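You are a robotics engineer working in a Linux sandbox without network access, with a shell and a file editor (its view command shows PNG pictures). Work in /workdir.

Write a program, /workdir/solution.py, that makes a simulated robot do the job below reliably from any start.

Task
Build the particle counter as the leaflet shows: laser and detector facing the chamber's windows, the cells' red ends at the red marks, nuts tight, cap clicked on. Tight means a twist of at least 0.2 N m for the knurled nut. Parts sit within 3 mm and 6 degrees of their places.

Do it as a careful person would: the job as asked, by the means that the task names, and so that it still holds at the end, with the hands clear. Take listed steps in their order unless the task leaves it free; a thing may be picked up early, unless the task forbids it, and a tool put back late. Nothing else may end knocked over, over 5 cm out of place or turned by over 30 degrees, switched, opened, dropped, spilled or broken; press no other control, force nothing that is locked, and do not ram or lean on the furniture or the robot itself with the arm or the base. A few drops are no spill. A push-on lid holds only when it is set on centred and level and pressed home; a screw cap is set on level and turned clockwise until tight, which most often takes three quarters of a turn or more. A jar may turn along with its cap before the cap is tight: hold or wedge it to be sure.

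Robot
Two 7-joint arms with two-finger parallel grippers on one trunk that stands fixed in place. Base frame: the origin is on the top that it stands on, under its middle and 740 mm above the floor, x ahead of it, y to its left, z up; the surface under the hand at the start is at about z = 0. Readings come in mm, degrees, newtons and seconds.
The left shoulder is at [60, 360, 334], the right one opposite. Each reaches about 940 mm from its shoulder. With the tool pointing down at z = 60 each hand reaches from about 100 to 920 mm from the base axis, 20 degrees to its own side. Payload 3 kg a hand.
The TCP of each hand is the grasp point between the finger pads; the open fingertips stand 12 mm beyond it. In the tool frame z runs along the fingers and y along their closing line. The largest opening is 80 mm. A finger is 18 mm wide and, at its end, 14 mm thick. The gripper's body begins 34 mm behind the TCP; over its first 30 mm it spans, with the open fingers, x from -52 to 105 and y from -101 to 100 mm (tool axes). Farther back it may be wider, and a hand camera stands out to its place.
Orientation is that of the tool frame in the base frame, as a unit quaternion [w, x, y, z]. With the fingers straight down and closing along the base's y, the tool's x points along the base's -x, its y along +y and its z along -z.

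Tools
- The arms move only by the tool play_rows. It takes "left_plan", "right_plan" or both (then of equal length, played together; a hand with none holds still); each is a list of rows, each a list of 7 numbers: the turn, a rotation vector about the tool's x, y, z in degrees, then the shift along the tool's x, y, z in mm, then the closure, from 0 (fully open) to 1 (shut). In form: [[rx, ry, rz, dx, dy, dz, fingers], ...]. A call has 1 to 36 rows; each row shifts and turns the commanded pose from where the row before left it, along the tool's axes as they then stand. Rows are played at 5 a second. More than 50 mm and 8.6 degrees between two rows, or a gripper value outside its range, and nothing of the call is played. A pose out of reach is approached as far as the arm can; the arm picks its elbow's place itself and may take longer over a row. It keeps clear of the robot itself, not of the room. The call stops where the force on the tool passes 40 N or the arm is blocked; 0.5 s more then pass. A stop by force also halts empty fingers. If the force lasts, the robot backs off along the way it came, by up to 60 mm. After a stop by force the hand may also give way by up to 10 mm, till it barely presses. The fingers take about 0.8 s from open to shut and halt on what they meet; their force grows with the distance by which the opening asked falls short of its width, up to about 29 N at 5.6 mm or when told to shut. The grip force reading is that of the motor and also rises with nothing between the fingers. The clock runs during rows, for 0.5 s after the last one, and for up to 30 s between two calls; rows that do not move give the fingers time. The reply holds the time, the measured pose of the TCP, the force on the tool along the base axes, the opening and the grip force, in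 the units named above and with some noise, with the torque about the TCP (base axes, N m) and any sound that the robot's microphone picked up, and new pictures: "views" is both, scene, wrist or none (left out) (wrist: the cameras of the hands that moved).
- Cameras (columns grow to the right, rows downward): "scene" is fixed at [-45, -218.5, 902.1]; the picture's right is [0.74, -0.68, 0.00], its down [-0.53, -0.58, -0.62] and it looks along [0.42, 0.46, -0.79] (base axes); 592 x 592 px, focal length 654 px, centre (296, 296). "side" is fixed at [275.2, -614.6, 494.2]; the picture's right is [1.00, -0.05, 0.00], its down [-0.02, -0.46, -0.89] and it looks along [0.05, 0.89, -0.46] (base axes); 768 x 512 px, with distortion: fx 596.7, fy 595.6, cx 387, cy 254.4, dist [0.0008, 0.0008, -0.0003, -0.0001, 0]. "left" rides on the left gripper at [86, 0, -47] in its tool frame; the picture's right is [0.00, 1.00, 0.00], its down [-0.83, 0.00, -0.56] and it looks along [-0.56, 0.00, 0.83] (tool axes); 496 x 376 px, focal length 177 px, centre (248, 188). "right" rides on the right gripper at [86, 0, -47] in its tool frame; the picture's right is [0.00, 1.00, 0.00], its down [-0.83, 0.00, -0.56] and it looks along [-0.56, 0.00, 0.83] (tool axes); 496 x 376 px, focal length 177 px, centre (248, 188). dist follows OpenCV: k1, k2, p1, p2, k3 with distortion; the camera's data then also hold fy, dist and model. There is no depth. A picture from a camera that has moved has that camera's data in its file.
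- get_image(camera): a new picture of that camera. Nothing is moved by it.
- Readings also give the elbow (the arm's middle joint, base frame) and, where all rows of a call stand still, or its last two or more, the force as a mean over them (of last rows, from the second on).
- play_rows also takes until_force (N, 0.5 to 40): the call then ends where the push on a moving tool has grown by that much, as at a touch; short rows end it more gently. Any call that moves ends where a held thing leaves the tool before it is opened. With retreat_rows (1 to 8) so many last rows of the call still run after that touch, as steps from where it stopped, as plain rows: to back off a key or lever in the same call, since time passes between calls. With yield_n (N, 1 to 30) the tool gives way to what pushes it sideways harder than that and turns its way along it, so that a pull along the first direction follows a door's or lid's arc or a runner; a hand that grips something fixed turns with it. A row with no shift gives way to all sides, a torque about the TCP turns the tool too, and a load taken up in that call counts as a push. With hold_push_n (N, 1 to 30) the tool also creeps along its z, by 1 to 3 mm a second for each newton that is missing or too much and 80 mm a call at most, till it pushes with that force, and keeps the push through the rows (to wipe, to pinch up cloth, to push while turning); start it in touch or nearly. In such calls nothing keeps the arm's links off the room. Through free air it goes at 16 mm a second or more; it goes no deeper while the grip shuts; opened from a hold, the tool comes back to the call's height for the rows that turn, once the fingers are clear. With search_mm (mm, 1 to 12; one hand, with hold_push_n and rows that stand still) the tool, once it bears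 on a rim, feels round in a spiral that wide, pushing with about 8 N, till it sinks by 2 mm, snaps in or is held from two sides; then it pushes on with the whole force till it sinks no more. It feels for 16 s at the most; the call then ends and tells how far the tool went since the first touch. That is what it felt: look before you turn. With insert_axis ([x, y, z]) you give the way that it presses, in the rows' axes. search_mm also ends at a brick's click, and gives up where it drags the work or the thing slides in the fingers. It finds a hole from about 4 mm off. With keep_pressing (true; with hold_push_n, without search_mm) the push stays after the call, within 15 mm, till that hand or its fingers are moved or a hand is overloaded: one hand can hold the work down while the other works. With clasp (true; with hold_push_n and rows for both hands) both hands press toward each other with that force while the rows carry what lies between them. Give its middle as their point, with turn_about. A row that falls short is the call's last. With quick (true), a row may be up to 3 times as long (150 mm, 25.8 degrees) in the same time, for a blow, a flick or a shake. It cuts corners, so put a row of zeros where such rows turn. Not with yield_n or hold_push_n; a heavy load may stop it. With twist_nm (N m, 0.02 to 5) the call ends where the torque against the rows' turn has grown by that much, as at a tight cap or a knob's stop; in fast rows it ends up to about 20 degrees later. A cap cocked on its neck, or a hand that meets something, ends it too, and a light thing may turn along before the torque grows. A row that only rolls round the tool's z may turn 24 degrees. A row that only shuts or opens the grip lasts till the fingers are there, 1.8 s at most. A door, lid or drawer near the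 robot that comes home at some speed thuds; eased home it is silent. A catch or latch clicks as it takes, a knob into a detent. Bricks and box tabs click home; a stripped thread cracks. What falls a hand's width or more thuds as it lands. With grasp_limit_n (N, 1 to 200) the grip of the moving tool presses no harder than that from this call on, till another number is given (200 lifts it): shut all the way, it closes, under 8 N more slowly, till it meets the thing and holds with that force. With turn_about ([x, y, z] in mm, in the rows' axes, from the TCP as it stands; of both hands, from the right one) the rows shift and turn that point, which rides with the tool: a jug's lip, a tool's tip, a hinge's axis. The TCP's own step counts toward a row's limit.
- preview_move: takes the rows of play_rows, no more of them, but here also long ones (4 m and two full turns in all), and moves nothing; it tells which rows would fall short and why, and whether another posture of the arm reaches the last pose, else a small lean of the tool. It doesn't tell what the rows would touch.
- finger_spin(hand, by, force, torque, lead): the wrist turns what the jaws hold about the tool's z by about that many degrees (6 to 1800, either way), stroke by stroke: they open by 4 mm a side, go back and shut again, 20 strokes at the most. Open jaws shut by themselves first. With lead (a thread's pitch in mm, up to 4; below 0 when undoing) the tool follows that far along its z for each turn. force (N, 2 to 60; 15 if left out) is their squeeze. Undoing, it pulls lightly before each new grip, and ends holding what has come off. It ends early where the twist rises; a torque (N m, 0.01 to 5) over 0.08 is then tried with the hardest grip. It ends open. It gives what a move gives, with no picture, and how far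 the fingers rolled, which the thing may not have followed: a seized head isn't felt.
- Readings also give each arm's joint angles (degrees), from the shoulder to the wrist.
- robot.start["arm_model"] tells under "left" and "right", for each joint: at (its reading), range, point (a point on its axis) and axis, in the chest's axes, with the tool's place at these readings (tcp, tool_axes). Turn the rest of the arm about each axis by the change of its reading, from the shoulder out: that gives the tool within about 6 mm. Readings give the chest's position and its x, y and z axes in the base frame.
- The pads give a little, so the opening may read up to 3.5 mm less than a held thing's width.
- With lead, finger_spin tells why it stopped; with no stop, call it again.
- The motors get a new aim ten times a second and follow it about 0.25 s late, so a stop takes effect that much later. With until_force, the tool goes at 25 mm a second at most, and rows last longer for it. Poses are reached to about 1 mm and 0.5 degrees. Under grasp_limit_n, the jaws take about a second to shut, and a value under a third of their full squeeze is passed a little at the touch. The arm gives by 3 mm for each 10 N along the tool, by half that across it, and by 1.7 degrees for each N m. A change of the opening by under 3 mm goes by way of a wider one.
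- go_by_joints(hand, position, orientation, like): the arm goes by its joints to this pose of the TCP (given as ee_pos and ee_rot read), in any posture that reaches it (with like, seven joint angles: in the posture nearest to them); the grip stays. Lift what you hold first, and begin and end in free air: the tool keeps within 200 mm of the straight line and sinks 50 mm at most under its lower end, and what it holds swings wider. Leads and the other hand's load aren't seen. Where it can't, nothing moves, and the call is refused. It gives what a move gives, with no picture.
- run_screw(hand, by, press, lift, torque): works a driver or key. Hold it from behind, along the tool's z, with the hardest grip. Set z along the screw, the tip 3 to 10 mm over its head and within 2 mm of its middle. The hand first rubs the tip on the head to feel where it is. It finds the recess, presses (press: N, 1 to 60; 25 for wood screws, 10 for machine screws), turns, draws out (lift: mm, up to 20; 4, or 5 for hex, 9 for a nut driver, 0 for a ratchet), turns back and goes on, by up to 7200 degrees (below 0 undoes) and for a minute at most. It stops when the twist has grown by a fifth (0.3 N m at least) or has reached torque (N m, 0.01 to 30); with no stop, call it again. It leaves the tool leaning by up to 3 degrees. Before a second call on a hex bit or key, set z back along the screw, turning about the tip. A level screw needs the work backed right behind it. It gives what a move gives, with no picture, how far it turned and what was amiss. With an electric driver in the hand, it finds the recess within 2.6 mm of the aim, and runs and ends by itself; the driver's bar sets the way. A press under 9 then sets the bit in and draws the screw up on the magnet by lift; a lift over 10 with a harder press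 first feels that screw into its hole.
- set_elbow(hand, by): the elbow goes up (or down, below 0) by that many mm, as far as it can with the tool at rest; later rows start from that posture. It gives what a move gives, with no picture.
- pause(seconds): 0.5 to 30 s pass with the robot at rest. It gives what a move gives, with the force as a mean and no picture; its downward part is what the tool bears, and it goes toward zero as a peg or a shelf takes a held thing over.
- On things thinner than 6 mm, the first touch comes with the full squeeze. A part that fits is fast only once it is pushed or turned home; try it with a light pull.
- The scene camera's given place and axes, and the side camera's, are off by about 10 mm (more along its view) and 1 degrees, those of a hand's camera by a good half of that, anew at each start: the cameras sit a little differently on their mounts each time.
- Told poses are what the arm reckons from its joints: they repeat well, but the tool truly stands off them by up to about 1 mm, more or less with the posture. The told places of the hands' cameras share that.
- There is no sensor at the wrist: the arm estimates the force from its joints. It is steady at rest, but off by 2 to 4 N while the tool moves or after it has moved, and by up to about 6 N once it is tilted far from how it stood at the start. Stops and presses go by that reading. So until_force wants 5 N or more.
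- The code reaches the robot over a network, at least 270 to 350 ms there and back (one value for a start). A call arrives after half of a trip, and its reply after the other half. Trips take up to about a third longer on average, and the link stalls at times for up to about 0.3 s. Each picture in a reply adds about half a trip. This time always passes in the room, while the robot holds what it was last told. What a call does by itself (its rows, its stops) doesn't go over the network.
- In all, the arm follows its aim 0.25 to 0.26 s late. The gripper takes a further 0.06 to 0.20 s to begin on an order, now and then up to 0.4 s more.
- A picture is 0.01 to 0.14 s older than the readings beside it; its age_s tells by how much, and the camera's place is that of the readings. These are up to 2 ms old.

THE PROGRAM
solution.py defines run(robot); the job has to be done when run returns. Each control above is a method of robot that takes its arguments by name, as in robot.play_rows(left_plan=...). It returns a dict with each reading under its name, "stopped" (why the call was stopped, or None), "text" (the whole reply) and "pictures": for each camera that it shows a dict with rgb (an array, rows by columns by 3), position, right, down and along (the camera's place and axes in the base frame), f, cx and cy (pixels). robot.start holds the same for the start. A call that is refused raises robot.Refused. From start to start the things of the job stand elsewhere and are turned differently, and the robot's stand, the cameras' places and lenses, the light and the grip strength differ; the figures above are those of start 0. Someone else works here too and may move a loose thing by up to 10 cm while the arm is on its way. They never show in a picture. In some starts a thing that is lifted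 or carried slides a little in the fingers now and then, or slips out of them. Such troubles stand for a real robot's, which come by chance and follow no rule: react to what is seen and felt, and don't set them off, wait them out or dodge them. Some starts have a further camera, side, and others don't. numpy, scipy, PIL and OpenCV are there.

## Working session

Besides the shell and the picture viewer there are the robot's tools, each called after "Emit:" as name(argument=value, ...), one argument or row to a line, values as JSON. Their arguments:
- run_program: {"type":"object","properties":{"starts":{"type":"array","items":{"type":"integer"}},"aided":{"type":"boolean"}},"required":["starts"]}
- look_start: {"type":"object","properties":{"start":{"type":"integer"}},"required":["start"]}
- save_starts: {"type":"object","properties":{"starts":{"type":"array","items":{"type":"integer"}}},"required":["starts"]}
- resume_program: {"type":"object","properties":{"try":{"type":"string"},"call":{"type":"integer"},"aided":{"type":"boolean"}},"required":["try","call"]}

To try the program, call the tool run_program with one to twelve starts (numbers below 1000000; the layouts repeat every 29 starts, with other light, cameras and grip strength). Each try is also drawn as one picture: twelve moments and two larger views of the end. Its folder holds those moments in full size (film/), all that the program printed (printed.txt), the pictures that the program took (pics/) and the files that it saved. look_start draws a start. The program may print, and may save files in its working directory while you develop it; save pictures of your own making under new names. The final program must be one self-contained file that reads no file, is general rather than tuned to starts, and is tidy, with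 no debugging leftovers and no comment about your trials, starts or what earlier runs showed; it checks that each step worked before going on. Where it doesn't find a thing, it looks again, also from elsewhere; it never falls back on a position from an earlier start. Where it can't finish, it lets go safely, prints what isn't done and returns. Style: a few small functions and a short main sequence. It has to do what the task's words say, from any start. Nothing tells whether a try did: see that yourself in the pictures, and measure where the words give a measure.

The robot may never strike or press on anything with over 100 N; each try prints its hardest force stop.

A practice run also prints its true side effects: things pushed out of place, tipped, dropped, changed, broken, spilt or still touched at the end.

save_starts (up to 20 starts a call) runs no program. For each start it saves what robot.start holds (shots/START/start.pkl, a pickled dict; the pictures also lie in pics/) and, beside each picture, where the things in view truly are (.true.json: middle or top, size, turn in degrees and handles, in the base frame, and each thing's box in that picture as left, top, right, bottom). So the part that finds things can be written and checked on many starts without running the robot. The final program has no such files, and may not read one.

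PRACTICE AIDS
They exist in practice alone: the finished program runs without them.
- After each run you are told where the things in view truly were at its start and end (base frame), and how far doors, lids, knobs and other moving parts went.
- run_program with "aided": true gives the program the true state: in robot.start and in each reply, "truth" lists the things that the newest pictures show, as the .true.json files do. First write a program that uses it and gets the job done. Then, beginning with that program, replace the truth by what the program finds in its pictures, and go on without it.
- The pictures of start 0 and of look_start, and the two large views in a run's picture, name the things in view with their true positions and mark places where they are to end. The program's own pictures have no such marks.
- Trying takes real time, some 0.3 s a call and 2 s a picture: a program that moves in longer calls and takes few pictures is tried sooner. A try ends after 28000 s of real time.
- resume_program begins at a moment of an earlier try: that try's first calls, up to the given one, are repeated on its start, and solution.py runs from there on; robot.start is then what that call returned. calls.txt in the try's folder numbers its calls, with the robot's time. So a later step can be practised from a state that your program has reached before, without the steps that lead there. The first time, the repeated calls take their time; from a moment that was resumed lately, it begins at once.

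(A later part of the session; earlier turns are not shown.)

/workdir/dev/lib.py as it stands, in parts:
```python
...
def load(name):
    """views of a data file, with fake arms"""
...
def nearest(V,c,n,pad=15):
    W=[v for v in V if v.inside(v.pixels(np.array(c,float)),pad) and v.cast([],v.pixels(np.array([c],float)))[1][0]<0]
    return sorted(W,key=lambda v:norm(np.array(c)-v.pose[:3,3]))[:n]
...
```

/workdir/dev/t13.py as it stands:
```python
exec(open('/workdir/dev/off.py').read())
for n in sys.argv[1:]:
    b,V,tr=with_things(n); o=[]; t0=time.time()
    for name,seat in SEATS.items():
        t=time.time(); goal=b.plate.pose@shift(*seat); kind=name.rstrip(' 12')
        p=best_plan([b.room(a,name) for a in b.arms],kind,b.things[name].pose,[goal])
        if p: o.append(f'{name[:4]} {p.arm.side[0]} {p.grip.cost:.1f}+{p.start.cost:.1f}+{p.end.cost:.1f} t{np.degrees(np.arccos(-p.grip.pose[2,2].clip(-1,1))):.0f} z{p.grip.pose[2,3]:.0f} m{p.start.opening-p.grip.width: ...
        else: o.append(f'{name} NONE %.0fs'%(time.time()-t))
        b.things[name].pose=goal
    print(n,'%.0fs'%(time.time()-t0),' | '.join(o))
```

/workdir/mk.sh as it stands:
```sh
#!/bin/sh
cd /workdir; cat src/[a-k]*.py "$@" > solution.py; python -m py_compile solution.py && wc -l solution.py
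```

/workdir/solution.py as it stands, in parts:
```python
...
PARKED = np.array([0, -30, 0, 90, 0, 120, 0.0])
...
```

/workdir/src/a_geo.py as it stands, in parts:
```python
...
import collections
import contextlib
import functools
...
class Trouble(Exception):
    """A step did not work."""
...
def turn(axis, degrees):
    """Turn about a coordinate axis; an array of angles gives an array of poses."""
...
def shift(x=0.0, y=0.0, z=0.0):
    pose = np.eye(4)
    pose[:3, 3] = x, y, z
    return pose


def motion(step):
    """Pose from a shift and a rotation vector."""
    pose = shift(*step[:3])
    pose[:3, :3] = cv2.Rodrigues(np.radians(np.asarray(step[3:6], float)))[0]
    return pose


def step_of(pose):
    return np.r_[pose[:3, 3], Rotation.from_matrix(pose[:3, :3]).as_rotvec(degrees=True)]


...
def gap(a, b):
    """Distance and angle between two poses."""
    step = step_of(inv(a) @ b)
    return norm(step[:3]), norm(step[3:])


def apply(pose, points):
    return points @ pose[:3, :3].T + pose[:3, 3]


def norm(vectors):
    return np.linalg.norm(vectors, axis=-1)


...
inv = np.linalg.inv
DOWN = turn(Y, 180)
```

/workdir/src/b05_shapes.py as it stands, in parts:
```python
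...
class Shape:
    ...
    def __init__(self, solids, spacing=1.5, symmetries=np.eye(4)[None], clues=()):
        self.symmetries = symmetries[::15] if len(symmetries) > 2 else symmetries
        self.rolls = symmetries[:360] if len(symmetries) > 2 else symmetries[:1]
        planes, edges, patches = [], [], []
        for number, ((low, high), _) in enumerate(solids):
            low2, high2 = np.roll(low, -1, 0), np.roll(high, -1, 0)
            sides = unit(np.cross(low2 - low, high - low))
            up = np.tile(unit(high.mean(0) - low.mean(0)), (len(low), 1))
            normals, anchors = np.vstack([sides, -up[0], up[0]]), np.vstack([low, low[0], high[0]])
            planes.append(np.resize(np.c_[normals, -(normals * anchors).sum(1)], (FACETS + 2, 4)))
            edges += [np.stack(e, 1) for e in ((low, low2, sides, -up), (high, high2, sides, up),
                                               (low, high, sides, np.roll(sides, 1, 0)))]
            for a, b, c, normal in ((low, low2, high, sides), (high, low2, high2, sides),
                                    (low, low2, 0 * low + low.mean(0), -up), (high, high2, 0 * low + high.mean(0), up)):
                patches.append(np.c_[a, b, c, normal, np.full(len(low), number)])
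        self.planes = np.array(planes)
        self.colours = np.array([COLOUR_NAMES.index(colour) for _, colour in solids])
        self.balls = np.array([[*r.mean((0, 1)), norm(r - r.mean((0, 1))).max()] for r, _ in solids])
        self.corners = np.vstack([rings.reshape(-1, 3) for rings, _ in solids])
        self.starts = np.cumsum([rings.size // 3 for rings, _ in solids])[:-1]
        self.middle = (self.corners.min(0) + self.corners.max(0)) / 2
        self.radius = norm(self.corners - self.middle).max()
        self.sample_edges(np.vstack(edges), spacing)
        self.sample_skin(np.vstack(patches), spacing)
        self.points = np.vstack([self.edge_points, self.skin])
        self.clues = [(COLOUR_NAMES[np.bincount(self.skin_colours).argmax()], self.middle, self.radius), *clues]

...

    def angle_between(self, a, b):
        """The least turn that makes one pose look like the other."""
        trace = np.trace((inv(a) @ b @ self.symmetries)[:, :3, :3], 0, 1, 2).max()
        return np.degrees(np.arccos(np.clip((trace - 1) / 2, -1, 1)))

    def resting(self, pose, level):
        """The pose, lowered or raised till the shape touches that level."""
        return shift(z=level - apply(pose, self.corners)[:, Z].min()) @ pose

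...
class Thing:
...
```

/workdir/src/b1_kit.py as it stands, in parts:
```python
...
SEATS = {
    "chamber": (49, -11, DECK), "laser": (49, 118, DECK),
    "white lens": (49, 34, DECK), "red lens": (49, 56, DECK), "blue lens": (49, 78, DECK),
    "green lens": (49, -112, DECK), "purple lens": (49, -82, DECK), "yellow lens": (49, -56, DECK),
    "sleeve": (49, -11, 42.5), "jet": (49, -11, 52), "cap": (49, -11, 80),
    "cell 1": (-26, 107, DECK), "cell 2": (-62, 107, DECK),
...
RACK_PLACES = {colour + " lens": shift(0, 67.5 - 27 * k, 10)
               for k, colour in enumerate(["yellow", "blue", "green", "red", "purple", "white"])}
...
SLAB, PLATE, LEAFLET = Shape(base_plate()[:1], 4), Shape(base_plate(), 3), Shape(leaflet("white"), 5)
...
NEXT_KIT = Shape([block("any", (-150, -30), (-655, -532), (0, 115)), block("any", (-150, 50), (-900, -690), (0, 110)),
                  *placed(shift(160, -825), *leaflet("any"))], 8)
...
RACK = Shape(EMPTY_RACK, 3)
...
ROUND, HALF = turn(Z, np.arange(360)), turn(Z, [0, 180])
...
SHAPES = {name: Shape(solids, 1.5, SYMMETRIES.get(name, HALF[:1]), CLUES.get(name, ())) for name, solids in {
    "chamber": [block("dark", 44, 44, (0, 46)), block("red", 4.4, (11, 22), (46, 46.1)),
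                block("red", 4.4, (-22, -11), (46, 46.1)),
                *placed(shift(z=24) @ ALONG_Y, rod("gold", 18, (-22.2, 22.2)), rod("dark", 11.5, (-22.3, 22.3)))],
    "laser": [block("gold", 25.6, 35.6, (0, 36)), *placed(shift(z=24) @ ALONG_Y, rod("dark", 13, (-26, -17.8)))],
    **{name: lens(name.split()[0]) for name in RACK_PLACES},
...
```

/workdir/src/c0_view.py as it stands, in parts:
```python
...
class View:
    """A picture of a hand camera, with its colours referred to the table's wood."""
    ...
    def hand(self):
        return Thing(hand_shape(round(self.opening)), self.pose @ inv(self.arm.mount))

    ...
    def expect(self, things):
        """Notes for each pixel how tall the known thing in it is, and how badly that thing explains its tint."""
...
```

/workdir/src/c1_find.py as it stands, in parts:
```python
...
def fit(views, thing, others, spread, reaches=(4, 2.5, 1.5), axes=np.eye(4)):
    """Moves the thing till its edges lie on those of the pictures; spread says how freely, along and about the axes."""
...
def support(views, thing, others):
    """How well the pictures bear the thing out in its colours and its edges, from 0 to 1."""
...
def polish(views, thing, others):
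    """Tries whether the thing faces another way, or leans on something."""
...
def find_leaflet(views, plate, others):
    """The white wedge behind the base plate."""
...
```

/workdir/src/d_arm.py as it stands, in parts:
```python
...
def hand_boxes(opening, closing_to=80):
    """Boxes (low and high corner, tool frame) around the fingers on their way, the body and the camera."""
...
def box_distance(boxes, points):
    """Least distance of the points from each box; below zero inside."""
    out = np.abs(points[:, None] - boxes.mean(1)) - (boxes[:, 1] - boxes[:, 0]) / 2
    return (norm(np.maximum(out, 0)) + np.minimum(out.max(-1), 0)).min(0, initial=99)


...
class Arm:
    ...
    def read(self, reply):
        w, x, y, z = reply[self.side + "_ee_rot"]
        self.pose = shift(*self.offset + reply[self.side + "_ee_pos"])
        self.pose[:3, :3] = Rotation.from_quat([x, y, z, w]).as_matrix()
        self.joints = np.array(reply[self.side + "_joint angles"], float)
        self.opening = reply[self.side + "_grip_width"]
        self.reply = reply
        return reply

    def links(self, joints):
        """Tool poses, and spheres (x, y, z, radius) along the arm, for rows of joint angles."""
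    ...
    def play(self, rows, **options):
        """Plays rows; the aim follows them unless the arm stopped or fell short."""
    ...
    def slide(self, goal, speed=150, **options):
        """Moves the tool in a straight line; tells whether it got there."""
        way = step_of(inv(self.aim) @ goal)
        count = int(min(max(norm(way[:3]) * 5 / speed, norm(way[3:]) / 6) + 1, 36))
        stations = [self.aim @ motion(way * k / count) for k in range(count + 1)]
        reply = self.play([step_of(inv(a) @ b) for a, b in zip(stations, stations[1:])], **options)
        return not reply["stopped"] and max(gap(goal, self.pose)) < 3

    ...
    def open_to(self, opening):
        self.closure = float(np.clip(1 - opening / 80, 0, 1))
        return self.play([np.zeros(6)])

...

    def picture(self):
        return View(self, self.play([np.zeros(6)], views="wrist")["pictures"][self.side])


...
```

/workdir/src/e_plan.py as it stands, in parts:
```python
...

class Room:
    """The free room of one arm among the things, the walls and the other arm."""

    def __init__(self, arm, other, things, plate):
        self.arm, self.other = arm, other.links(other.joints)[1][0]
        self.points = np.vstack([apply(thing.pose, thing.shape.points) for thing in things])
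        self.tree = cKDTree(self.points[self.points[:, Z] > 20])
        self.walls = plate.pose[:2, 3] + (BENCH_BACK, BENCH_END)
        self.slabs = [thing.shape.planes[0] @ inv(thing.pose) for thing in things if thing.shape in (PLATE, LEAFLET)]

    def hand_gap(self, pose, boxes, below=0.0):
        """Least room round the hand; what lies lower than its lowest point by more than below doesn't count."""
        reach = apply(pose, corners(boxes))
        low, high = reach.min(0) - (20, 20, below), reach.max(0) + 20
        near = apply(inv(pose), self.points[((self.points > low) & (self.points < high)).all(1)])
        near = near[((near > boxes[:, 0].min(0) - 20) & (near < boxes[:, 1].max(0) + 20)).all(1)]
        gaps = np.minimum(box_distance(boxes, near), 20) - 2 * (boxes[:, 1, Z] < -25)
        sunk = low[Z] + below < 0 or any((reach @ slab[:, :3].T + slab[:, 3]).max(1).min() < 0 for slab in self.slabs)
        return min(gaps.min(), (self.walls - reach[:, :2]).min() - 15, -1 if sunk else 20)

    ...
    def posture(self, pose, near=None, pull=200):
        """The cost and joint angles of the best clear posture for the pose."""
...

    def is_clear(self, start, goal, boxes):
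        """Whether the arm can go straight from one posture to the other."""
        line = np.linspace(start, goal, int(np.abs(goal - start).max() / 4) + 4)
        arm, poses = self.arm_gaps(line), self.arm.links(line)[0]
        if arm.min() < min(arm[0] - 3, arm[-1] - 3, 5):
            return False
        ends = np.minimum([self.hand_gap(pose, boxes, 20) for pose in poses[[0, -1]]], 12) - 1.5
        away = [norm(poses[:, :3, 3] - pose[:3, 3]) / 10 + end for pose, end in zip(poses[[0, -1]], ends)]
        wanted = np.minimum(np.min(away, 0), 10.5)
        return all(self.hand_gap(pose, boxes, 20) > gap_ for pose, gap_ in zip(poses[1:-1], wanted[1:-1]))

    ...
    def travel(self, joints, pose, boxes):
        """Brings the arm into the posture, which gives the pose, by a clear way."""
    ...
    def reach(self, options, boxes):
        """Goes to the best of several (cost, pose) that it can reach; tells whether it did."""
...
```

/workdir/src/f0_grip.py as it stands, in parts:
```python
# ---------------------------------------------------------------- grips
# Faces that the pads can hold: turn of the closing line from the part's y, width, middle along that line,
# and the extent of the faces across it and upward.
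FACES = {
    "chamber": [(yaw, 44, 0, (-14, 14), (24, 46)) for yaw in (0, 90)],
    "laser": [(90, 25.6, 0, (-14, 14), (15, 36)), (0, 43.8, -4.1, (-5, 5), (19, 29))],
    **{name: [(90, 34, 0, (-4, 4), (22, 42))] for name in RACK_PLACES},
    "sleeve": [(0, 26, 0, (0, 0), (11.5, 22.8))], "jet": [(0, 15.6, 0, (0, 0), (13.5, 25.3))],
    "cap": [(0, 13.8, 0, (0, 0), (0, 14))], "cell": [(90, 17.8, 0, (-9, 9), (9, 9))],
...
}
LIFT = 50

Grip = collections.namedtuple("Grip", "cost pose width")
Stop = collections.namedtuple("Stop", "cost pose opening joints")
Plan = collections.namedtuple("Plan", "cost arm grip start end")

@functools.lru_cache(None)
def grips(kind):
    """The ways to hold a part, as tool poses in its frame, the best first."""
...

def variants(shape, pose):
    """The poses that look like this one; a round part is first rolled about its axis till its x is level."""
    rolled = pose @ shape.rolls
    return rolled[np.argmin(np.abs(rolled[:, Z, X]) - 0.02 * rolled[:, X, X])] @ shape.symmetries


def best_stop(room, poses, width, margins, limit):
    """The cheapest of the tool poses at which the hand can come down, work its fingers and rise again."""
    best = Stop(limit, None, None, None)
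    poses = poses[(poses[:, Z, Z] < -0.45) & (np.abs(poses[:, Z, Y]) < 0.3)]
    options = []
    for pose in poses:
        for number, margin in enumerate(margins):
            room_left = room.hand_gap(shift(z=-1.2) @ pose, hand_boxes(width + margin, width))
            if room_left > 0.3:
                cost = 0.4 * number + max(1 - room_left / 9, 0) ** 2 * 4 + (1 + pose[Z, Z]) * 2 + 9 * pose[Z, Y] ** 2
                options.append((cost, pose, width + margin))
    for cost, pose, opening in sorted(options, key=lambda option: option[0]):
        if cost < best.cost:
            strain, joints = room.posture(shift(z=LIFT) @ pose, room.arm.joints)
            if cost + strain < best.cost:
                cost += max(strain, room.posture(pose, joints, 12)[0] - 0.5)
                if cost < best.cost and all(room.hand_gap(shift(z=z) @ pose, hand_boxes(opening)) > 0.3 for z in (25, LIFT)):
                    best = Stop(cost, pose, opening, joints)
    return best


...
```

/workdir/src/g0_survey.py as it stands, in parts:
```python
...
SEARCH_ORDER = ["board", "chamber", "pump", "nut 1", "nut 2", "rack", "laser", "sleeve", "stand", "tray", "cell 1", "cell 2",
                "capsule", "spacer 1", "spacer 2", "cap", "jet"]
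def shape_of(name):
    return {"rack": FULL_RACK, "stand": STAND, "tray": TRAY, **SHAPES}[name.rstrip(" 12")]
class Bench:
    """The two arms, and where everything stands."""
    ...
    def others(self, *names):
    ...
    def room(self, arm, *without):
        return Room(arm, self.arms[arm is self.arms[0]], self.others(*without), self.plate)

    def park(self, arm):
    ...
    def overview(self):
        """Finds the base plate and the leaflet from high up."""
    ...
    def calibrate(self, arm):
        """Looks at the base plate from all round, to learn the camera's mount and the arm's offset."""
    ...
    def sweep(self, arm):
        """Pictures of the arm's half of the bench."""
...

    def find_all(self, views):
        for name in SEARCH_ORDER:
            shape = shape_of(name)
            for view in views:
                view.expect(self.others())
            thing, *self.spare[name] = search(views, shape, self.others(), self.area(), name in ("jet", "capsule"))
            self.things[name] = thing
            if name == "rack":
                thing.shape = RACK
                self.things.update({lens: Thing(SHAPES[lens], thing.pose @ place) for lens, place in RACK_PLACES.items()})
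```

```bash
cd /workdir; python - <<'E'
s=open('src/f0_grip.py').read()
a=s.index("@functools.lru_cache(None)\ndef grips"); b=s.index("def variants")
s=s[:a]+'''def grips_on(face, tilt):
    """Grips on one pair of faces at one tilt: the best for each height, as far as the pads still hold."""
    yaw, width, middle, across, upward = face
    points = np.array([(u, 0, z) for u in np.linspace(*across, 7) for z in np.linspace(*upward, 9)])
    poses = np.array([[shift(np.mean(across) + aside, 0, np.mean(upward) + rise) @ turn(Y, tilt) @ DOWN
                       for aside in (0, -3, 3, -6, 6, -9, 9)] for rise in np.arange(0, 20, 1.5)])
    u, _, z = np.moveaxis((points - poses[..., None, :3, 3]) @ poses[..., :3, :3], -1, 0)
    held = (ndtr(8.5 - np.abs(u)) * ndtr(9 - np.abs(z - 2.5))).mean(-1) * (1 - 0.01 * np.arange(7))
    return [Grip((tilt / 25) ** 2 + 6 * (1 - row.max() / held.max()) ** 2,
                 turn(Z, yaw) @ shift(y=middle) @ row_poses[row.argmax()], width)
            for row, row_poses in list(zip(held, poses))[held.max(1).argmax():] if row.max() > 0.4 * held.max()]


@functools.lru_cache(None)
def grips(kind):
    """The ways to hold a part, as tool poses in its frame, the best first."""
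    shape = SHAPES[kind]
    found = [grip._replace(pose=grip.pose @ flip) for face in FACES[kind] for tilt in range(-60, 61, 15)
             for grip in grips_on(face, tilt) for flip in HALF[:1 if shape.angle_between(*HALF) < 1 else 2]]
    return sorted((grip for grip in found
                   if box_distance(hand_boxes(grip.width + 3), apply(inv(grip.pose), shape.points)).min() > 0.8),
                  key=lambda grip: grip.cost)


'''+s[b:]
a=s.index("def best_stop")
s=s[:a]+'''def stops(room, poses, width, most):
    """The tool poses at which the hand has room to come down and work its fingers, the cheapest first."""
    found = []
    for pose in poses[(poses[:, Z, Z] < -0.45) & (np.abs(poses[:, Z, Y]) < 0.3)]:
        boxes = hand_boxes(width + 5, width)
        gaps = room.hand_gaps(shift(z=-1.2) @ pose, boxes)
        if gaps.min() > 0.3 and min(room.hand_gap(shift(z=z) @ pose, boxes) for z in (25, LIFT)) > 0.3:
            cost = max(1 - gaps.min() / 10, 0) ** 2 * 5 + (1 + pose[Z, Z]) * 2 + 9 * pose[Z, Y] ** 2
            found.append(Stop(cost, pose, width + np.clip(2.5 + gaps[:6].min(), 5, most), None))
    return sorted(found, key=lambda stop: stop.cost)


def best_stop(room, options, limit):
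    """The cheapest stop, counting the arm's posture over it and at it."""
    best = Stop(limit, None, None, None)
    for stop in options:
        if stop.cost < best.cost:
            strain, joints = room.working_posture(stop.pose)
            if stop.cost + strain < best.cost:
                best = stop._replace(cost=stop.cost + strain, joints=joints)
    return best


def best_plan(rooms, kind, start, goals, limit=30):
    """The arm, the grip and the tool poses that bring a part from its start to one of the goals."""
    starts, ends = variants(SHAPES[kind], start), np.vstack([variants(SHAPES[kind], goal) for goal in goals])
    here, there = rooms[0].around(start), rooms[0].around(goals[0])
    best = Plan(limit, None, None, None, None)
    for grip in grips(kind):
        if best.arm and grip.cost > best.grip.cost + 0.5 * (best.cost - best.grip.cost):
            break
        last = stops(there, ends @ grip.pose, grip.width, 12)
        first = last and stops(here, starts @ grip.pose, grip.width, 20)
        for room in rooms if first else []:
            begin = best_stop(room, first, best.cost - grip.cost - last[0].cost)
            if begin.joints is not None:
                end = best_stop(room, last, best.cost - grip.cost - begin.cost)
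                if end.joints is not None:
                    best = Plan(grip.cost + begin.cost + end.cost, room.arm, grip, begin, end)
    return best if best.arm else None


'''
s=s.replace("LIFT = 50\n","")
open('src/f0_grip.py','w').write(s)
s=open('src/e_plan.py').read()
s=s.replace("class Room:","LIFT = 50\n\n\nclass Room:")
s=s.replace('''    def hand_gap(self, pose, boxes, below=0.0):
        """Least room round the hand; what''','''    def around(self, pose):
        """The same room, for a hand that stays near that place."""
        room = copy.copy(self)
        room.points = self.points[(norm(self.points - pose[:3, 3]) < 260) & (self.points[:, Z] > 0.5)]
        return room

    def hand_gap(self, pose, boxes, below=0.0):
        return self.hand_gaps(pose, boxes, below).min()

    def hand_gaps(self, pose, boxes, below=0.0):
        """Room round each box of the hand; what''')
s=s.replace("        return min(gaps.min(), (self.walls - reach[:, :2]).min() - 15, -1 if sunk else 20)","        return np.minimum(gaps, -1 if sunk else (self.walls - reach[:, :2]).min() - 15)")
s=s.replace('''    def is_clear(''','''    def working_posture(self, pose):
        """The cost and joint angles of a posture over the pose, from which the tool can go straight down to it."""
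        key = tuple((pose[:3] * (20, 20, 20, 0.08)).round().flat)
        if key not in self.known:
            strain, joints = self.posture(shift(z=LIFT) @ pose, self.arm.joints)
            self.known[key] = max(strain, self.posture(pose, joints, 15)[0] - 0.5) if strain < 30 else np.inf, joints
        return self.known[key]

    def is_clear(''')
s=s.replace("self.arm, self.other = arm, other.links(other.joints)[1][0]","self.arm, self.other, self.known = arm, other, {}")
open('src/e_plan.py','w').write(s)
s=open('src/g0_survey.py').read()
s=s.replace("        return Room(arm, self.arms[arm is self.arms[0]], self.others(*without), self.plate)","""        \"\"\"The arm's room while the other one is parked.\"\"\"
        return Room(arm, self.arms[arm is self.arms[0]].links(PARKED)[1][0], self.others(*without), self.plate)""")
open('src/g0_survey.py','w').write(s)
E
sed -i 's/^import contextlib/import contextlib\nimport copy/' src/a_geo.py
timeout 250 python dev/t13.py E3 E17 E8 & timeout 250 python dev/t13.py E1 E10 E13 E28; wait
```

```text
E3 56s cham l 0.0+0.5+0.3 t0 z35 m20/12 | lase l 1.4+2.2+1.7 t30 z27 m16/12 | whit l 0.0+0.3+0.3 t0 z35 m16/12 | red  l 0.0+0.3+0.4 t0 z35 m16/11 | blue l 0.0+0.4+0.4 t0 z36 m16/11 | gree l 0.0+0.5+0.3 t0 z36 m20/12 | purp l 0.0+0.3+0.3 t0 z35 m20/12 | yell l 0.0+0.4+0.3 t0 z35 m20/12 | slee l 0.6+0.3+0.2 t0 z26 m20/12 | jet r 0.2+0.4+0.5 t0 z27 m20/12 | cap l 0.3+0.4+2.7 t0 z14 m11/5 4s | cell l 0.2+2.1+6.7 t0 z20 m7/12 | cell 2 NONE 3s | spac r 0.3+0.6+1.9 t0 z14 m20/7 8s | spac r 0.3+0.5+1.9 t0 z14 m12/7 6s | caps l 2.6+3.2+1.7 t30 z46 m20/12 13s | pump r 0.2+0.8+2.0 t0 z24 m20/12 | boar r 0.5+0.4+4.3 t0 z16 m20/5 | nut  r 0.4+0.6+0.5 t15 z16 m20/12 5s | nut  r 0.0+0.5+0.4 t0 z15 m20/12 4s
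E17 60s cham r 0.4+0.6+0.4 t15 z40 m20/12 | lase l 0.0+0.5+0.3 t0 z28 m17/12 | whit r 0.0+0.4+0.3 t0 z36 m16/12 | red  r 0.0+0.4+0.4 t0 z36 m16/11 | blue r 0.0+0.4+0.4 t0 z36 m16/11 | green lens NONE 0s | purp r 0.0+0.4+4.7 t0 z35 m20/5 | yellow lens NONE 1s | slee l 0.6+0.3+0.3 t0 z26 m16/12 | jet NONE 7s | cap r 0.3+0.3+2.8 t0 z14 m20/5 | cell l 0.2+0.4+0.8 t0 z20 m19/12 | cell r 0.0+4.5+4.3 t0 z15 m20/5 | spac l 0.3+0.3+1.9 t0 z14 m20/7 6s | spac r 0.8+0.4+1.8 t15 z16 m20/7 6s | caps l 3.5+5.0+0.8 t30 z49 m5/12 19s | pump r 0.7+0.6+2.3 t15 z25 m20/12 | board NONE 0s | nut  l 0.4+0.5+0.4 t15 z18 m20/12 6s | nut  l 0.0+0.5+0.4 t0 z15 m20/12 4s
E8 46s cham r 0.4+0.5+0.7 t15 z36 m20/12 | lase l 1.9+0.7+2.1 t30 z33 m20/12 | whit r 0.7+0.5+2.1 t15 z41 m14/12 | red  r 1.8+0.5+2.3 t15 z46 m14/12 | blue r 2.3+1.5+3.9 t15 z47 m14/12 | gree r 0.4+0.5+0.7 t15 z35 m20/12 | purp r 0.0+0.4+0.3 t0 z36 m20/12 | yell l 0.4+2.2+0.4 t15 z36 m20/12 | slee l 0.6+0.3+0.3 t0 z26 m20/12 | jet l 0.2+0.3+0.3 t0 z27 m20/12 | cap r 0.3+0.4+2.8 t0 z14 m16/5 3s | cell l 0.2+0.4+0.8 t0 z20 m20/12 | cell l 0.4+0.6+8.7 t15 z18 m20/5 | spac r 0.3+0.4+1.9 t0 z14 m20/7 7s | spac r 1.2+0.6+1.9 t15 z18 m20/7 4s | capsule NONE 11s | pump NONE 2s | boar r 0.5+0.3+4.4 t0 z16 m20/5 | nut  l 0.4+0.5+0.4 t15 z16 m19/12 6s | nut  l 0.0+0.5+0.4 t0 z15 m20/12 5s
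E1 46s cham l 0.0+0.4+0.3 t0 z38 m20/12 | lase l 3.3+1.6+1.5 t45 z32 m20/12 | whit l 0.5+0.7+0.6 t15 z40 m14/12 | red  l 0.0+0.7+0.4 t0 z36 m16/11 | blue l 0.0+0.3+0.4 t0 z36 m16/11 | gree l 0.0+0.6+0.4 t0 z38 m20/11 | purp l 0.4+0.5+0.4 t15 z36 m20/12 | yell l 0.0+0.3+0.3 t0 z36 m20/12 | slee l 0.6+0.3+0.3 t0 z26 m20/12 | jet l 0.2+0.3+0.2 t0 z27 m20/12 | cap r 0.8+1.8+2.9 t15 z16 m20/5 6s | cell r 0.2+1.1+0.9 t0 z20 m20/12 | cell r 0.0+0.4+4.3 t0 z16 m20/5 | spac r 0.3+2.2+1.9 t0 z14 m6/7 12s | spac l 0.3+0.3+1.9 t0 z14 m16/7 4s | caps r 0.0+0.5+0.4 t0 z37 m20/12 3s | pump r 0.7+0.4+0.9 t15 z25 m20/12 | boar r 0.5+0.4+4.3 t0 z16 m20/5 | nut  r 0.0+0.5+1.1 t0 z16 m14/9 5s | nut  r 0.0+0.5+0.4 t0 z15 m20/12 4s
E10 37s cham l 3.4+1.9+3.0 t45 z44 m20/12 | lase l 0.1+0.4+0.7 t0 z32 m20/12 | whit r 0.0+0.4+0.4 t0 z36 m16/12 | red  r 0.0+0.4+0.5 t0 z36 m16/11 | blue r 0.0+0.4+0.5 t0 z36 m16/11 | gree r 0.0+0.4+0.3 t0 z36 m20/12 | purp r 0.0+0.4+0.3 t0 z36 m20/12 | yell r 0.0+0.4+0.3 t0 z36 m20/12 | slee l 1.0+1.0+0.3 t15 z28 m20/12 | jet l 0.6+2.6+0.3 t0 z28 m6/12 4s | cap l 0.3+0.3+2.8 t0 z14 m20/5 | cell l 0.2+1.1+4.0 t0 z20 m12/12 | cell l 0.0+1.1+5.4 t0 z15 m14/5 | spac l 0.3+0.5+2.0 t0 z14 m20/7 5s | spac l 0.3+0.5+2.0 t0 z14 m20/7 5s | caps r 0.0+0.6+0.4 t0 z37 m20/12 4s | pump r 1.1+0.7+0.4 t0 z28 m20/12 | boar l 0.5+0.4+4.3 t0 z16 m20/5 | nut  l 0.4+0.5+0.4 t15 z18 m20/12 6s | nut  l 0.0+0.6+0.4 t0 z15 m20/12
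E13 40s cham l 0.0+0.3+0.3 t0 z38 m20/12 | lase r 0.5+0.7+0.4 t15 z32 m20/12 | whit r 0.0+0.4+0.3 t0 z36 m16/12 | red  r 0.0+0.4+0.4 t0 z36 m16/11 | blue r 0.0+0.4+0.4 t0 z36 m16/11 | gree r 0.0+0.4+0.3 t0 z36 m20/12 | purp r 0.0+0.4+0.3 t0 z36 m20/12 | yell r 0.0+0.4+0.3 t0 z36 m20/12 | slee r 0.6+0.6+0.3 t0 z26 m20/12 | jet NONE 4s | cap l 0.3+0.3+2.8 t0 z14 m18/5 | cell l 0.2+1.2+0.8 t0 z20 m20/12 | cell l 0.0+1.1+4.3 t0 z16 m11/5 | spac r 0.7+0.5+1.9 t0 z16 m20/7 9s | spac r 0.3+0.5+1.9 t0 z14 m20/7 4s | caps r 0.0+0.4+0.4 t0 z37 m20/12 5s | pump r 0.5+3.8+1.2 t15 z24 m20/12 | boar r 0.5+0.5+4.2 t0 z16 m20/5 | nut  l 0.4+0.5+0.4 t15 z16 m20/12 5s | nut  r 0.0+0.5+0.4 t0 z15 m20/12 4s
E28 55s cham r 1.1+0.4+4.7 t0 z48 m20/5 | lase l 0.0+3.3+0.5 t0 z28 m20/12 | whit r 0.0+0.4+0.3 t0 z36 m16/12 | red  r 0.0+0.4+0.4 t0 z36 m16/11 | blue r 0.0+0.4+0.4 t0 z36 m16/11 | gree r 0.0+0.4+0.3 t0 z36 m20/12 | purp r 0.0+0.4+0.3 t0 z36 m20/12 | yell r 0.1+0.4+1.5 t0 z40 m20/8 | slee r 0.6+0.4+0.3 t0 z26 m18/12 | jet r 0.2+0.4+0.3 t0 z27 m20/12 | cap r 0.3+0.3+2.8 t0 z14 m20/5 | cell l 0.2+3.0+0.8 t0 z20 m20/12 | cell l 0.2+2.6+4.3 t0 z20 m6/5 | spac l 0.7+0.4+1.9 t0 z16 m17/7 7s | spac l 0.3+0.5+1.9 t0 z14 m20/7 4s | capsule NONE 21s | pump r 0.7+5.0+0.8 t15 z25 m20/12 | boar r 0.5+0.3+4.2 t0 z16 m20/5 | nut  l 0.4+0.5+0.4 t15 z16 m20/12 7s | nut  l 0.0+0.5+0.4 t0 z15 m20/12 3s
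```

```bash
cd /workdir; python - <<'E'
s=open('src/f0_grip.py').read()
a=s.index("# Faces that"); b=s.index("Grip = collections")
s=s[:a]+'''# Pairs of faces that the pads can hold: a frame in the part whose y runs from face to face,
# their distance, and their extent along that frame's x and z.

AS_IS, ACROSS, ENDWISE = np.eye(4), turn(Z, 90), turn(X, 90)
FACES = {
    "chamber": [(frame, 44, (-14, 14), (24, 46)) for frame in (AS_IS, ACROSS)],
    "laser": [(ACROSS, 25.6, (-14, 14), (15, 36)), (shift(y=-4.1), 43.8, (-5, 5), (19, 29))],
    **{name: [(ACROSS, 34, (-4, 4), (22, 42))] for name in RACK_PLACES},
    "sleeve": [(AS_IS, 26, (0, 0), (11.5, 22.8))],
    "jet": [(AS_IS, 15.6, (0, 0), (13.5, 25.3)), (shift(z=20) @ ENDWISE, 40, (-2, 2), (-2, 2))],
    "cap": [(AS_IS, 13.8, (0, 0), (0, 14))],
    "cell": [(ACROSS, 17.8, (-9, 9), (9, 9)), (AS_IS, 64, (-4, 4), (5, 13))],
    "spacer": [(AS_IS, 14.8, (0, 0), (0, 14))],
    "capsule": [(AS_IS, 24.3, (0, 0), (22, 43)), (shift(z=27.5) @ ENDWISE, 55, (-2, 2), (-2, 2))],
    "pump": [(ACROSS, 43.7, (-10, 10), (10, 25.8)), (AS_IS, 23.7, (-12, 12), (10, 25.8))],
    "board": [(AS_IS, 33.8, (-1.7, 19.7), (1.5, 11.8))],
    "nut": [(AS_IS, 26.7, (0, 0), (6, 14.1))],
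}

'''+s[b:]
s=s.replace("yaw, width, middle, across, upward = face","frame, width, across, upward = face").replace("""                 turn(Z, yaw) @ shift(y=middle) @ row_poses[row.argmax()], width)""","""                 frame @ row_poses[row.argmax()], width)""")
s=s.replace("(tilt / 25) ** 2 + 6","(tilt / 20) ** 2 + 6").replace("cost = max(1 - gaps.min() / 10, 0) ** 2 * 5 + (1","cost = max(1 - gaps.min() / 7, 0) ** 2 * 3 + (1")
s=s.replace('''    rolled = pose @ shape.rolls
    return rolled[np.argmin(np.abs(rolled[:, Z, X]) - 0.02 * rolled[:, X, X])] @ shape.symmetries
''','''    if len(shape.symmetries) <= 2:
        return pose @ shape.symmetries
    rolled = pose @ shape.symmetries[:360]
    return rolled[np.argmin(np.abs(rolled[:, Z, X]) - 0.02 * rolled[:, X, X])] @ shape.symmetries[::15]
''')
open('src/f0_grip.py','w').write(s)
s=open('src/b05_shapes.py').read()
s=s.replace("        self.symmetries = symmetries[::15] if len(symmetries) > 2 else symmetries\n        self.rolls = symmetries[:360] if len(symmetries) > 2 else symmetries[:1]\n","        self.symmetries = symmetries\n")
a=s.index("    def angle_between"); b=s.index("    def resting")
s=s[:a]+'''    def nearest(self, pose, like):
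        """Of the poses that look like the first, the one that is turned most like the second."""
        return pose @ self.symmetries[(self.symmetries[:, :3, :3] * (inv(pose) @ like)[:3, :3]).sum((1, 2)).argmax()]

    def angle_between(self, a, b):
        """The least turn that makes one pose look like the other."""
        return gap(self.nearest(a, b), b)[1]

'''+s[b:]
open('src/b05_shapes.py','w').write(s)
E
cat > src/h_do.py <<'E'
# ---------------------------------------------------------------- handling

def kind_of(name):
    return name.rstrip(" 12")


def hover(bench, arm, stop, boxes, *without):
    """Brings the tool over the stop."""
    pose = shift(z=LIFT) @ stop.pose
    bench.park(bench.arms[arm is bench.arms[0]])
    if max(gap(arm.pose, pose)) < 12:
        arm.slide(pose)
    else:
        bench.room(arm, *without).travel(stop.joints, pose, boxes)


def confirm(bench, name, view):
    """Measures the thing anew where it was; tells whether it shows there."""
    thing, others = bench.things[name], bench.others(name)
    view.expect(others)
    found = polish([view], thing, others)
    log(name, "seen", found.score, step_of(inv(thing.pose) @ thing.shape.nearest(found.pose, thing.pose)), view=view, thing=found)
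    if found.score > 0.25:
        thing.pose = thing.shape.nearest(found.pose, thing.pose)
    return found.score > 0.25


def pick(bench, name, goals):
    """Takes the part; gives the plan and the part's pose in the hand."""
    thing = bench.things[name]
    for _ in range(4):
        plan = best_plan([bench.room(arm, name) for arm in bench.arms], kind_of(name), thing.pose, goals)
        if plan is None:
            raise Trouble("no grip for the " + name)
        arm, before = plan.arm, thing.pose
        hover(bench, arm, plan.start, hand_boxes(arm.opening))
        if not confirm(bench, name, arm.picture(plan.start.opening)):
            raise Trouble("lost the " + name)
        grasp = thing.pose @ inv(before) @ plan.start.pose
        if max(np.divide(gap(grasp, plan.start.pose), (3, 5))) < 1:
            break
    arm.slide(shift(z=15) @ grasp, 60, until_force=10)
    arm.slide(arm.corrected(grasp), 25, until_force=8)
    log(name, arm.side, "down", arm.reply["stopped"], step_of(inv(grasp) @ arm.pose))
    arm.open_to(0)
    log(name, "shut", arm.opening - plan.grip.width, step_of(inv(grasp) @ arm.pose), arm.force)
    held = motion(step_of(inv(arm.pose) @ grasp) * (1, 0, 1, 0, 1, 0)) @ inv(plan.grip.pose)
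    arm.slide(shift(z=LIFT) @ grasp, 60)
    return plan, held


def in_hand(bench, name, view, held):
    """The part's pose in the hand, as the picture shows it."""
    tool = view.pose @ inv(view.arm.mount)
    thing = Thing(bench.things[name].shape, tool @ held)
    fit([view], thing, bench.others(name), (1, 0.2, 1, 0.2, 3, 0.2), (5, 3, 2), tool)
    view.expect(bench.others(name))
    log(name, "in hand", support([view], thing, bench.others(name)), step_of(inv(tool) @ thing.pose @ inv(held)), view=view, thing=thing)
    return inv(tool) @ thing.pose


def place(bench, name, plan, held):
    arm, thing = plan.arm, bench.things[name]
    body = apply(held, thing.shape.corners)
    hover(bench, arm, plan.end, np.vstack([hand_boxes(plan.grip.width), [[body.min(0), body.max(0)]]]), name)
    view = arm.picture()
    in_hand(bench, name, view, held)
    plate = Thing(PLATE, bench.plate.pose)
    fit([view], plate, [*bench.others(name, "plate"), Thing(thing.shape, arm.pose @ held)], (1, 1, 1, 0.1, 0.1, 0.2), (2.5, 1.5))
    seat = plate.pose @ inv(bench.plate.pose) @ plan.end.pose @ inv(plan.grip.pose)
    log(name, "seat", step_of(inv(plan.end.pose @ inv(plan.grip.pose)) @ seat))
    goal = seat @ inv(held)
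    arm.slide(shift(z=30) @ goal, 60)
    arm.slide(arm.corrected(shift(z=-4) @ goal), 15, until_force=8)
    log(name, "put", arm.reply["stopped"], (arm.pose - goal)[:3, 3], arm.force)
    arm.open_to(plan.end.opening)
    arm.slide(shift(z=LIFT) @ goal, 80)
    thing.pose = plan.end.pose @ inv(plan.grip.pose)
    confirm(bench, name, arm.picture())


E
python - <<'E'
s=open('/workdir/src/d_arm.py').read()
s=s.replace('''    def picture(self):
        return View(self, self.play([np.zeros(6)], views="wrist")["pictures"][self.side])
''','''    def picture(self, opening=None):
        self.closure = self.closure if opening is None else float(1 - opening / 80)
        return View(self, self.play([np.zeros(6)], views="wrist")["pictures"][self.side])

    def corrected(self, goal):
        """The aim that brings the tool to the goal, if it misses as it does now."""
        return goal @ inv(self.pose) @ self.aim
''').replace('''        self.reply = reply
''','''        self.force = np.array(reply[self.side + "_wrist_force"])
        self.reply = reply
''')
open('/workdir/src/d_arm.py','w').write(s)
s=open('/workdir/src/g0_survey.py').read()
s=s.replace('''        for name in SEARCH_ORDER:
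''','''        self.things["leaflet"] = find_leaflet(views[:2], self.plate, self.others("leaflet"))
        self.things["neighbour"].pose = self.plate.pose
        for name in SEARCH_ORDER:
''').replace('''    def find_all(''','''    def survey(self):
        views = self.overview()
        for arm in self.arms[::-1]:
            views += self.calibrate(arm) + self.sweep(arm)
        self.find_all(views)

    def find_all(''')
open('/workdir/src/g0_survey.py','w').write(s)
E
cat > dev/logger.py <<'E'
import pickle,time,traceback
np.set_printoptions(suppress=True,linewidth=200)
_LOG=[]; _T0=time.time()
def _fmt(a):
    if isinstance(a,(np.ndarray,list,tuple)) and len(a) and not isinstance(a[0],str): return '['+' '.join('%.1f'%x for x in np.ravel(a))+']'
    if isinstance(a,(float,np.floating)): return '%.2f'%a
    return str(a)[:60]
_BENCH=[]
def log(*a,view=None,thing=None):
    t=_BENCH[0].now() if _BENCH else 0
    line='%.0f '%t+' '.join(map(_fmt,a))
    with open('log.txt','a') as f: f.write(line+'\n')
    if view is not None: _LOG.append(dict(line=line,rgb=np.uint8(view.raw),pose=view.pose,mount=view.arm.mount,opening=view.opening,name=a[0],thing=None if thing is None else thing.pose,things={k:t.pose for k,t in _BENCH[0].things.items()}))
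_vi=View.__init__
def _init(self,arm,picture): _vi(self,arm,picture); self.raw=picture['rgb']
View.__init__=_init
Bench.now=lambda self:max(a.reply['t'] for a in self.arms)
_bi=Bench.__init__
def _binit(self,robot): _bi(self,robot); _BENCH[:]=[self]
Bench.__init__=_binit
def save_state(b,name):
    pickle.dump(dict(things={k:t.pose for k,t in b.things.items()},arms=[dict(offset=a.offset,told_offset=a.told_offset,told_mount=a.told_mount,correction=a.correction,closure=a.closure) for a in b.arms]),open(name,'wb'))
def load_state(b,name):
    S=pickle.load(open(name,'rb')); sh=dict(rack=RACK,leaflet=LEAFLET,neighbour=NEXT_KIT); b.plate.pose=S['things']['plate']; b.things['plate']=b.plate
    for k,p in S['things'].items():
        if k not in b.things: b.things[k]=Thing(sh.get(k) or shape_of(k),p)
    for a,d in zip(b.arms,S['arms']): a.__dict__.update(d); a.read(a.robot.start); a.aim=a.pose
def finish():
    pickle.dump(_LOG,open('log.pkl','wb')); print('real %.0f s, cpu %.0f s'%(time.time()-_T0,time.process_time()))
E
cat > dev/main1.py <<'E'
def run(robot):
    b=Bench(robot)
    try:
        b.survey(); save_state(b,'survey.pkl'); log('surveyed')
        for name in list(SEATS)[:18]:
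            try:
                plan,held=pick(b,name,[b.plate.pose@shift(*SEATS[name])]); place(b,name,plan,held)
                save_state(b,name.replace(' ','')+'.pkl')
            except Trouble as e: log(name,'TROUBLE',e)
    except Exception: traceback.print_exc()
    finally: finish()
E
./mk.sh dev/logger.py dev/main1.py; git add -A >/dev/null; git commit -qm "planner, first pick and place" 
```

```text
1314 solution.pybash: git: command not found
bash: git: command not found
```

Emit:
run_program(
  starts=[9],
)

```text
start 9: the program ran to its end; ended at 585 s after 266 calls; force stops 0; side effects: none; picture: runs/013_start9/film.png
truly, at the start (base frame, mm): focusing lens middle [338.0, 403.0, 31.0], turned -91.0 degrees; aperture plate middle [336.0, 349.0, 31.0], turned -91.0 degrees; shaping lens middle [335.0, 295.0, 31.0], turned -91.0 degrees; beam stop middle [338.0, 430.0, 31.0], turned -91.0 degrees; collecting lens middle [336.0, 322.0, 31.0], turned -91.0 degrees; detector plate middle [337.0, 376.0, 31.0], turned -91.0 degrees; laser module middle [121.0, 163.0, 18.0], turned 77.0 degrees; scattering chamber middle [228.0, 331.0, 23.0], turned -116.0 degrees; sheath sleeve middle [474.0, 95.0, 12.0], turned -27.0 degrees; sample jet middle [255.0, 269.0, 20.0], turned -166.0 degrees; exhaust capsule middle [199.0, -57.0, 28.0], turned -146.0 degrees; air pump middle [551.0, -196.0, 22.0], turned 37.0 degrees; battery cell middle [146.0, -242.0, 9.0], turned 109.0 degrees; battery cell middle [252.0, -129.0, 9.0], turned -131.0 degrees; spacer sleeve middle [150.0, 50.0, 7.0], turned -29.0 degrees; spacer sleeve middle [109.0, 55.0, 7.0], turned -40.0 degrees
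truly, at the end (base frame, mm): focusing lens middle [420.0, 137.0, 35.0], turned -90.0 degrees; aperture plate middle [420.0, 106.0, 29.0], turned -90.0 degrees; shaping lens middle [420.0, 84.0, 29.0], turned -90.0 degrees; beam stop middle [411.0, 347.0, 21.0], turned -88.0 degrees; collecting lens middle [420.0, -17.0, 25.0], turned -90.0 degrees; detector plate middle [420.0, -62.0, 29.0], turned -90.0 degrees; laser module middle [420.0, 168.0, 30.0], turned 92.0 degrees; scattering chamber middle [228.0, 331.0, 23.0], turned -116.0 degrees; sheath sleeve middle [420.0, 39.0, 20.0], turned 62.0 degrees; sample jet middle [255.0, 269.0, 20.0], turned -166.0 degrees; exhaust capsule middle [327.0, 48.0, 36.0], turned -131.0 degrees; air pump middle [327.0, 90.0, 30.0], turned -90.0 degrees; battery cell middle [146.0, -242.0, 9.0], turned 109.0 degrees; battery cell middle [252.0, -129.0, 9.0], turned -131.0 degrees; spacer sleeve middle [327.0, -2.0, 15.0], turned 175.0 degrees; spacer sleeve middle [327.0, -78.0, 15.0], turned -113.0 degrees
real 439 s, cpu 97 s
```

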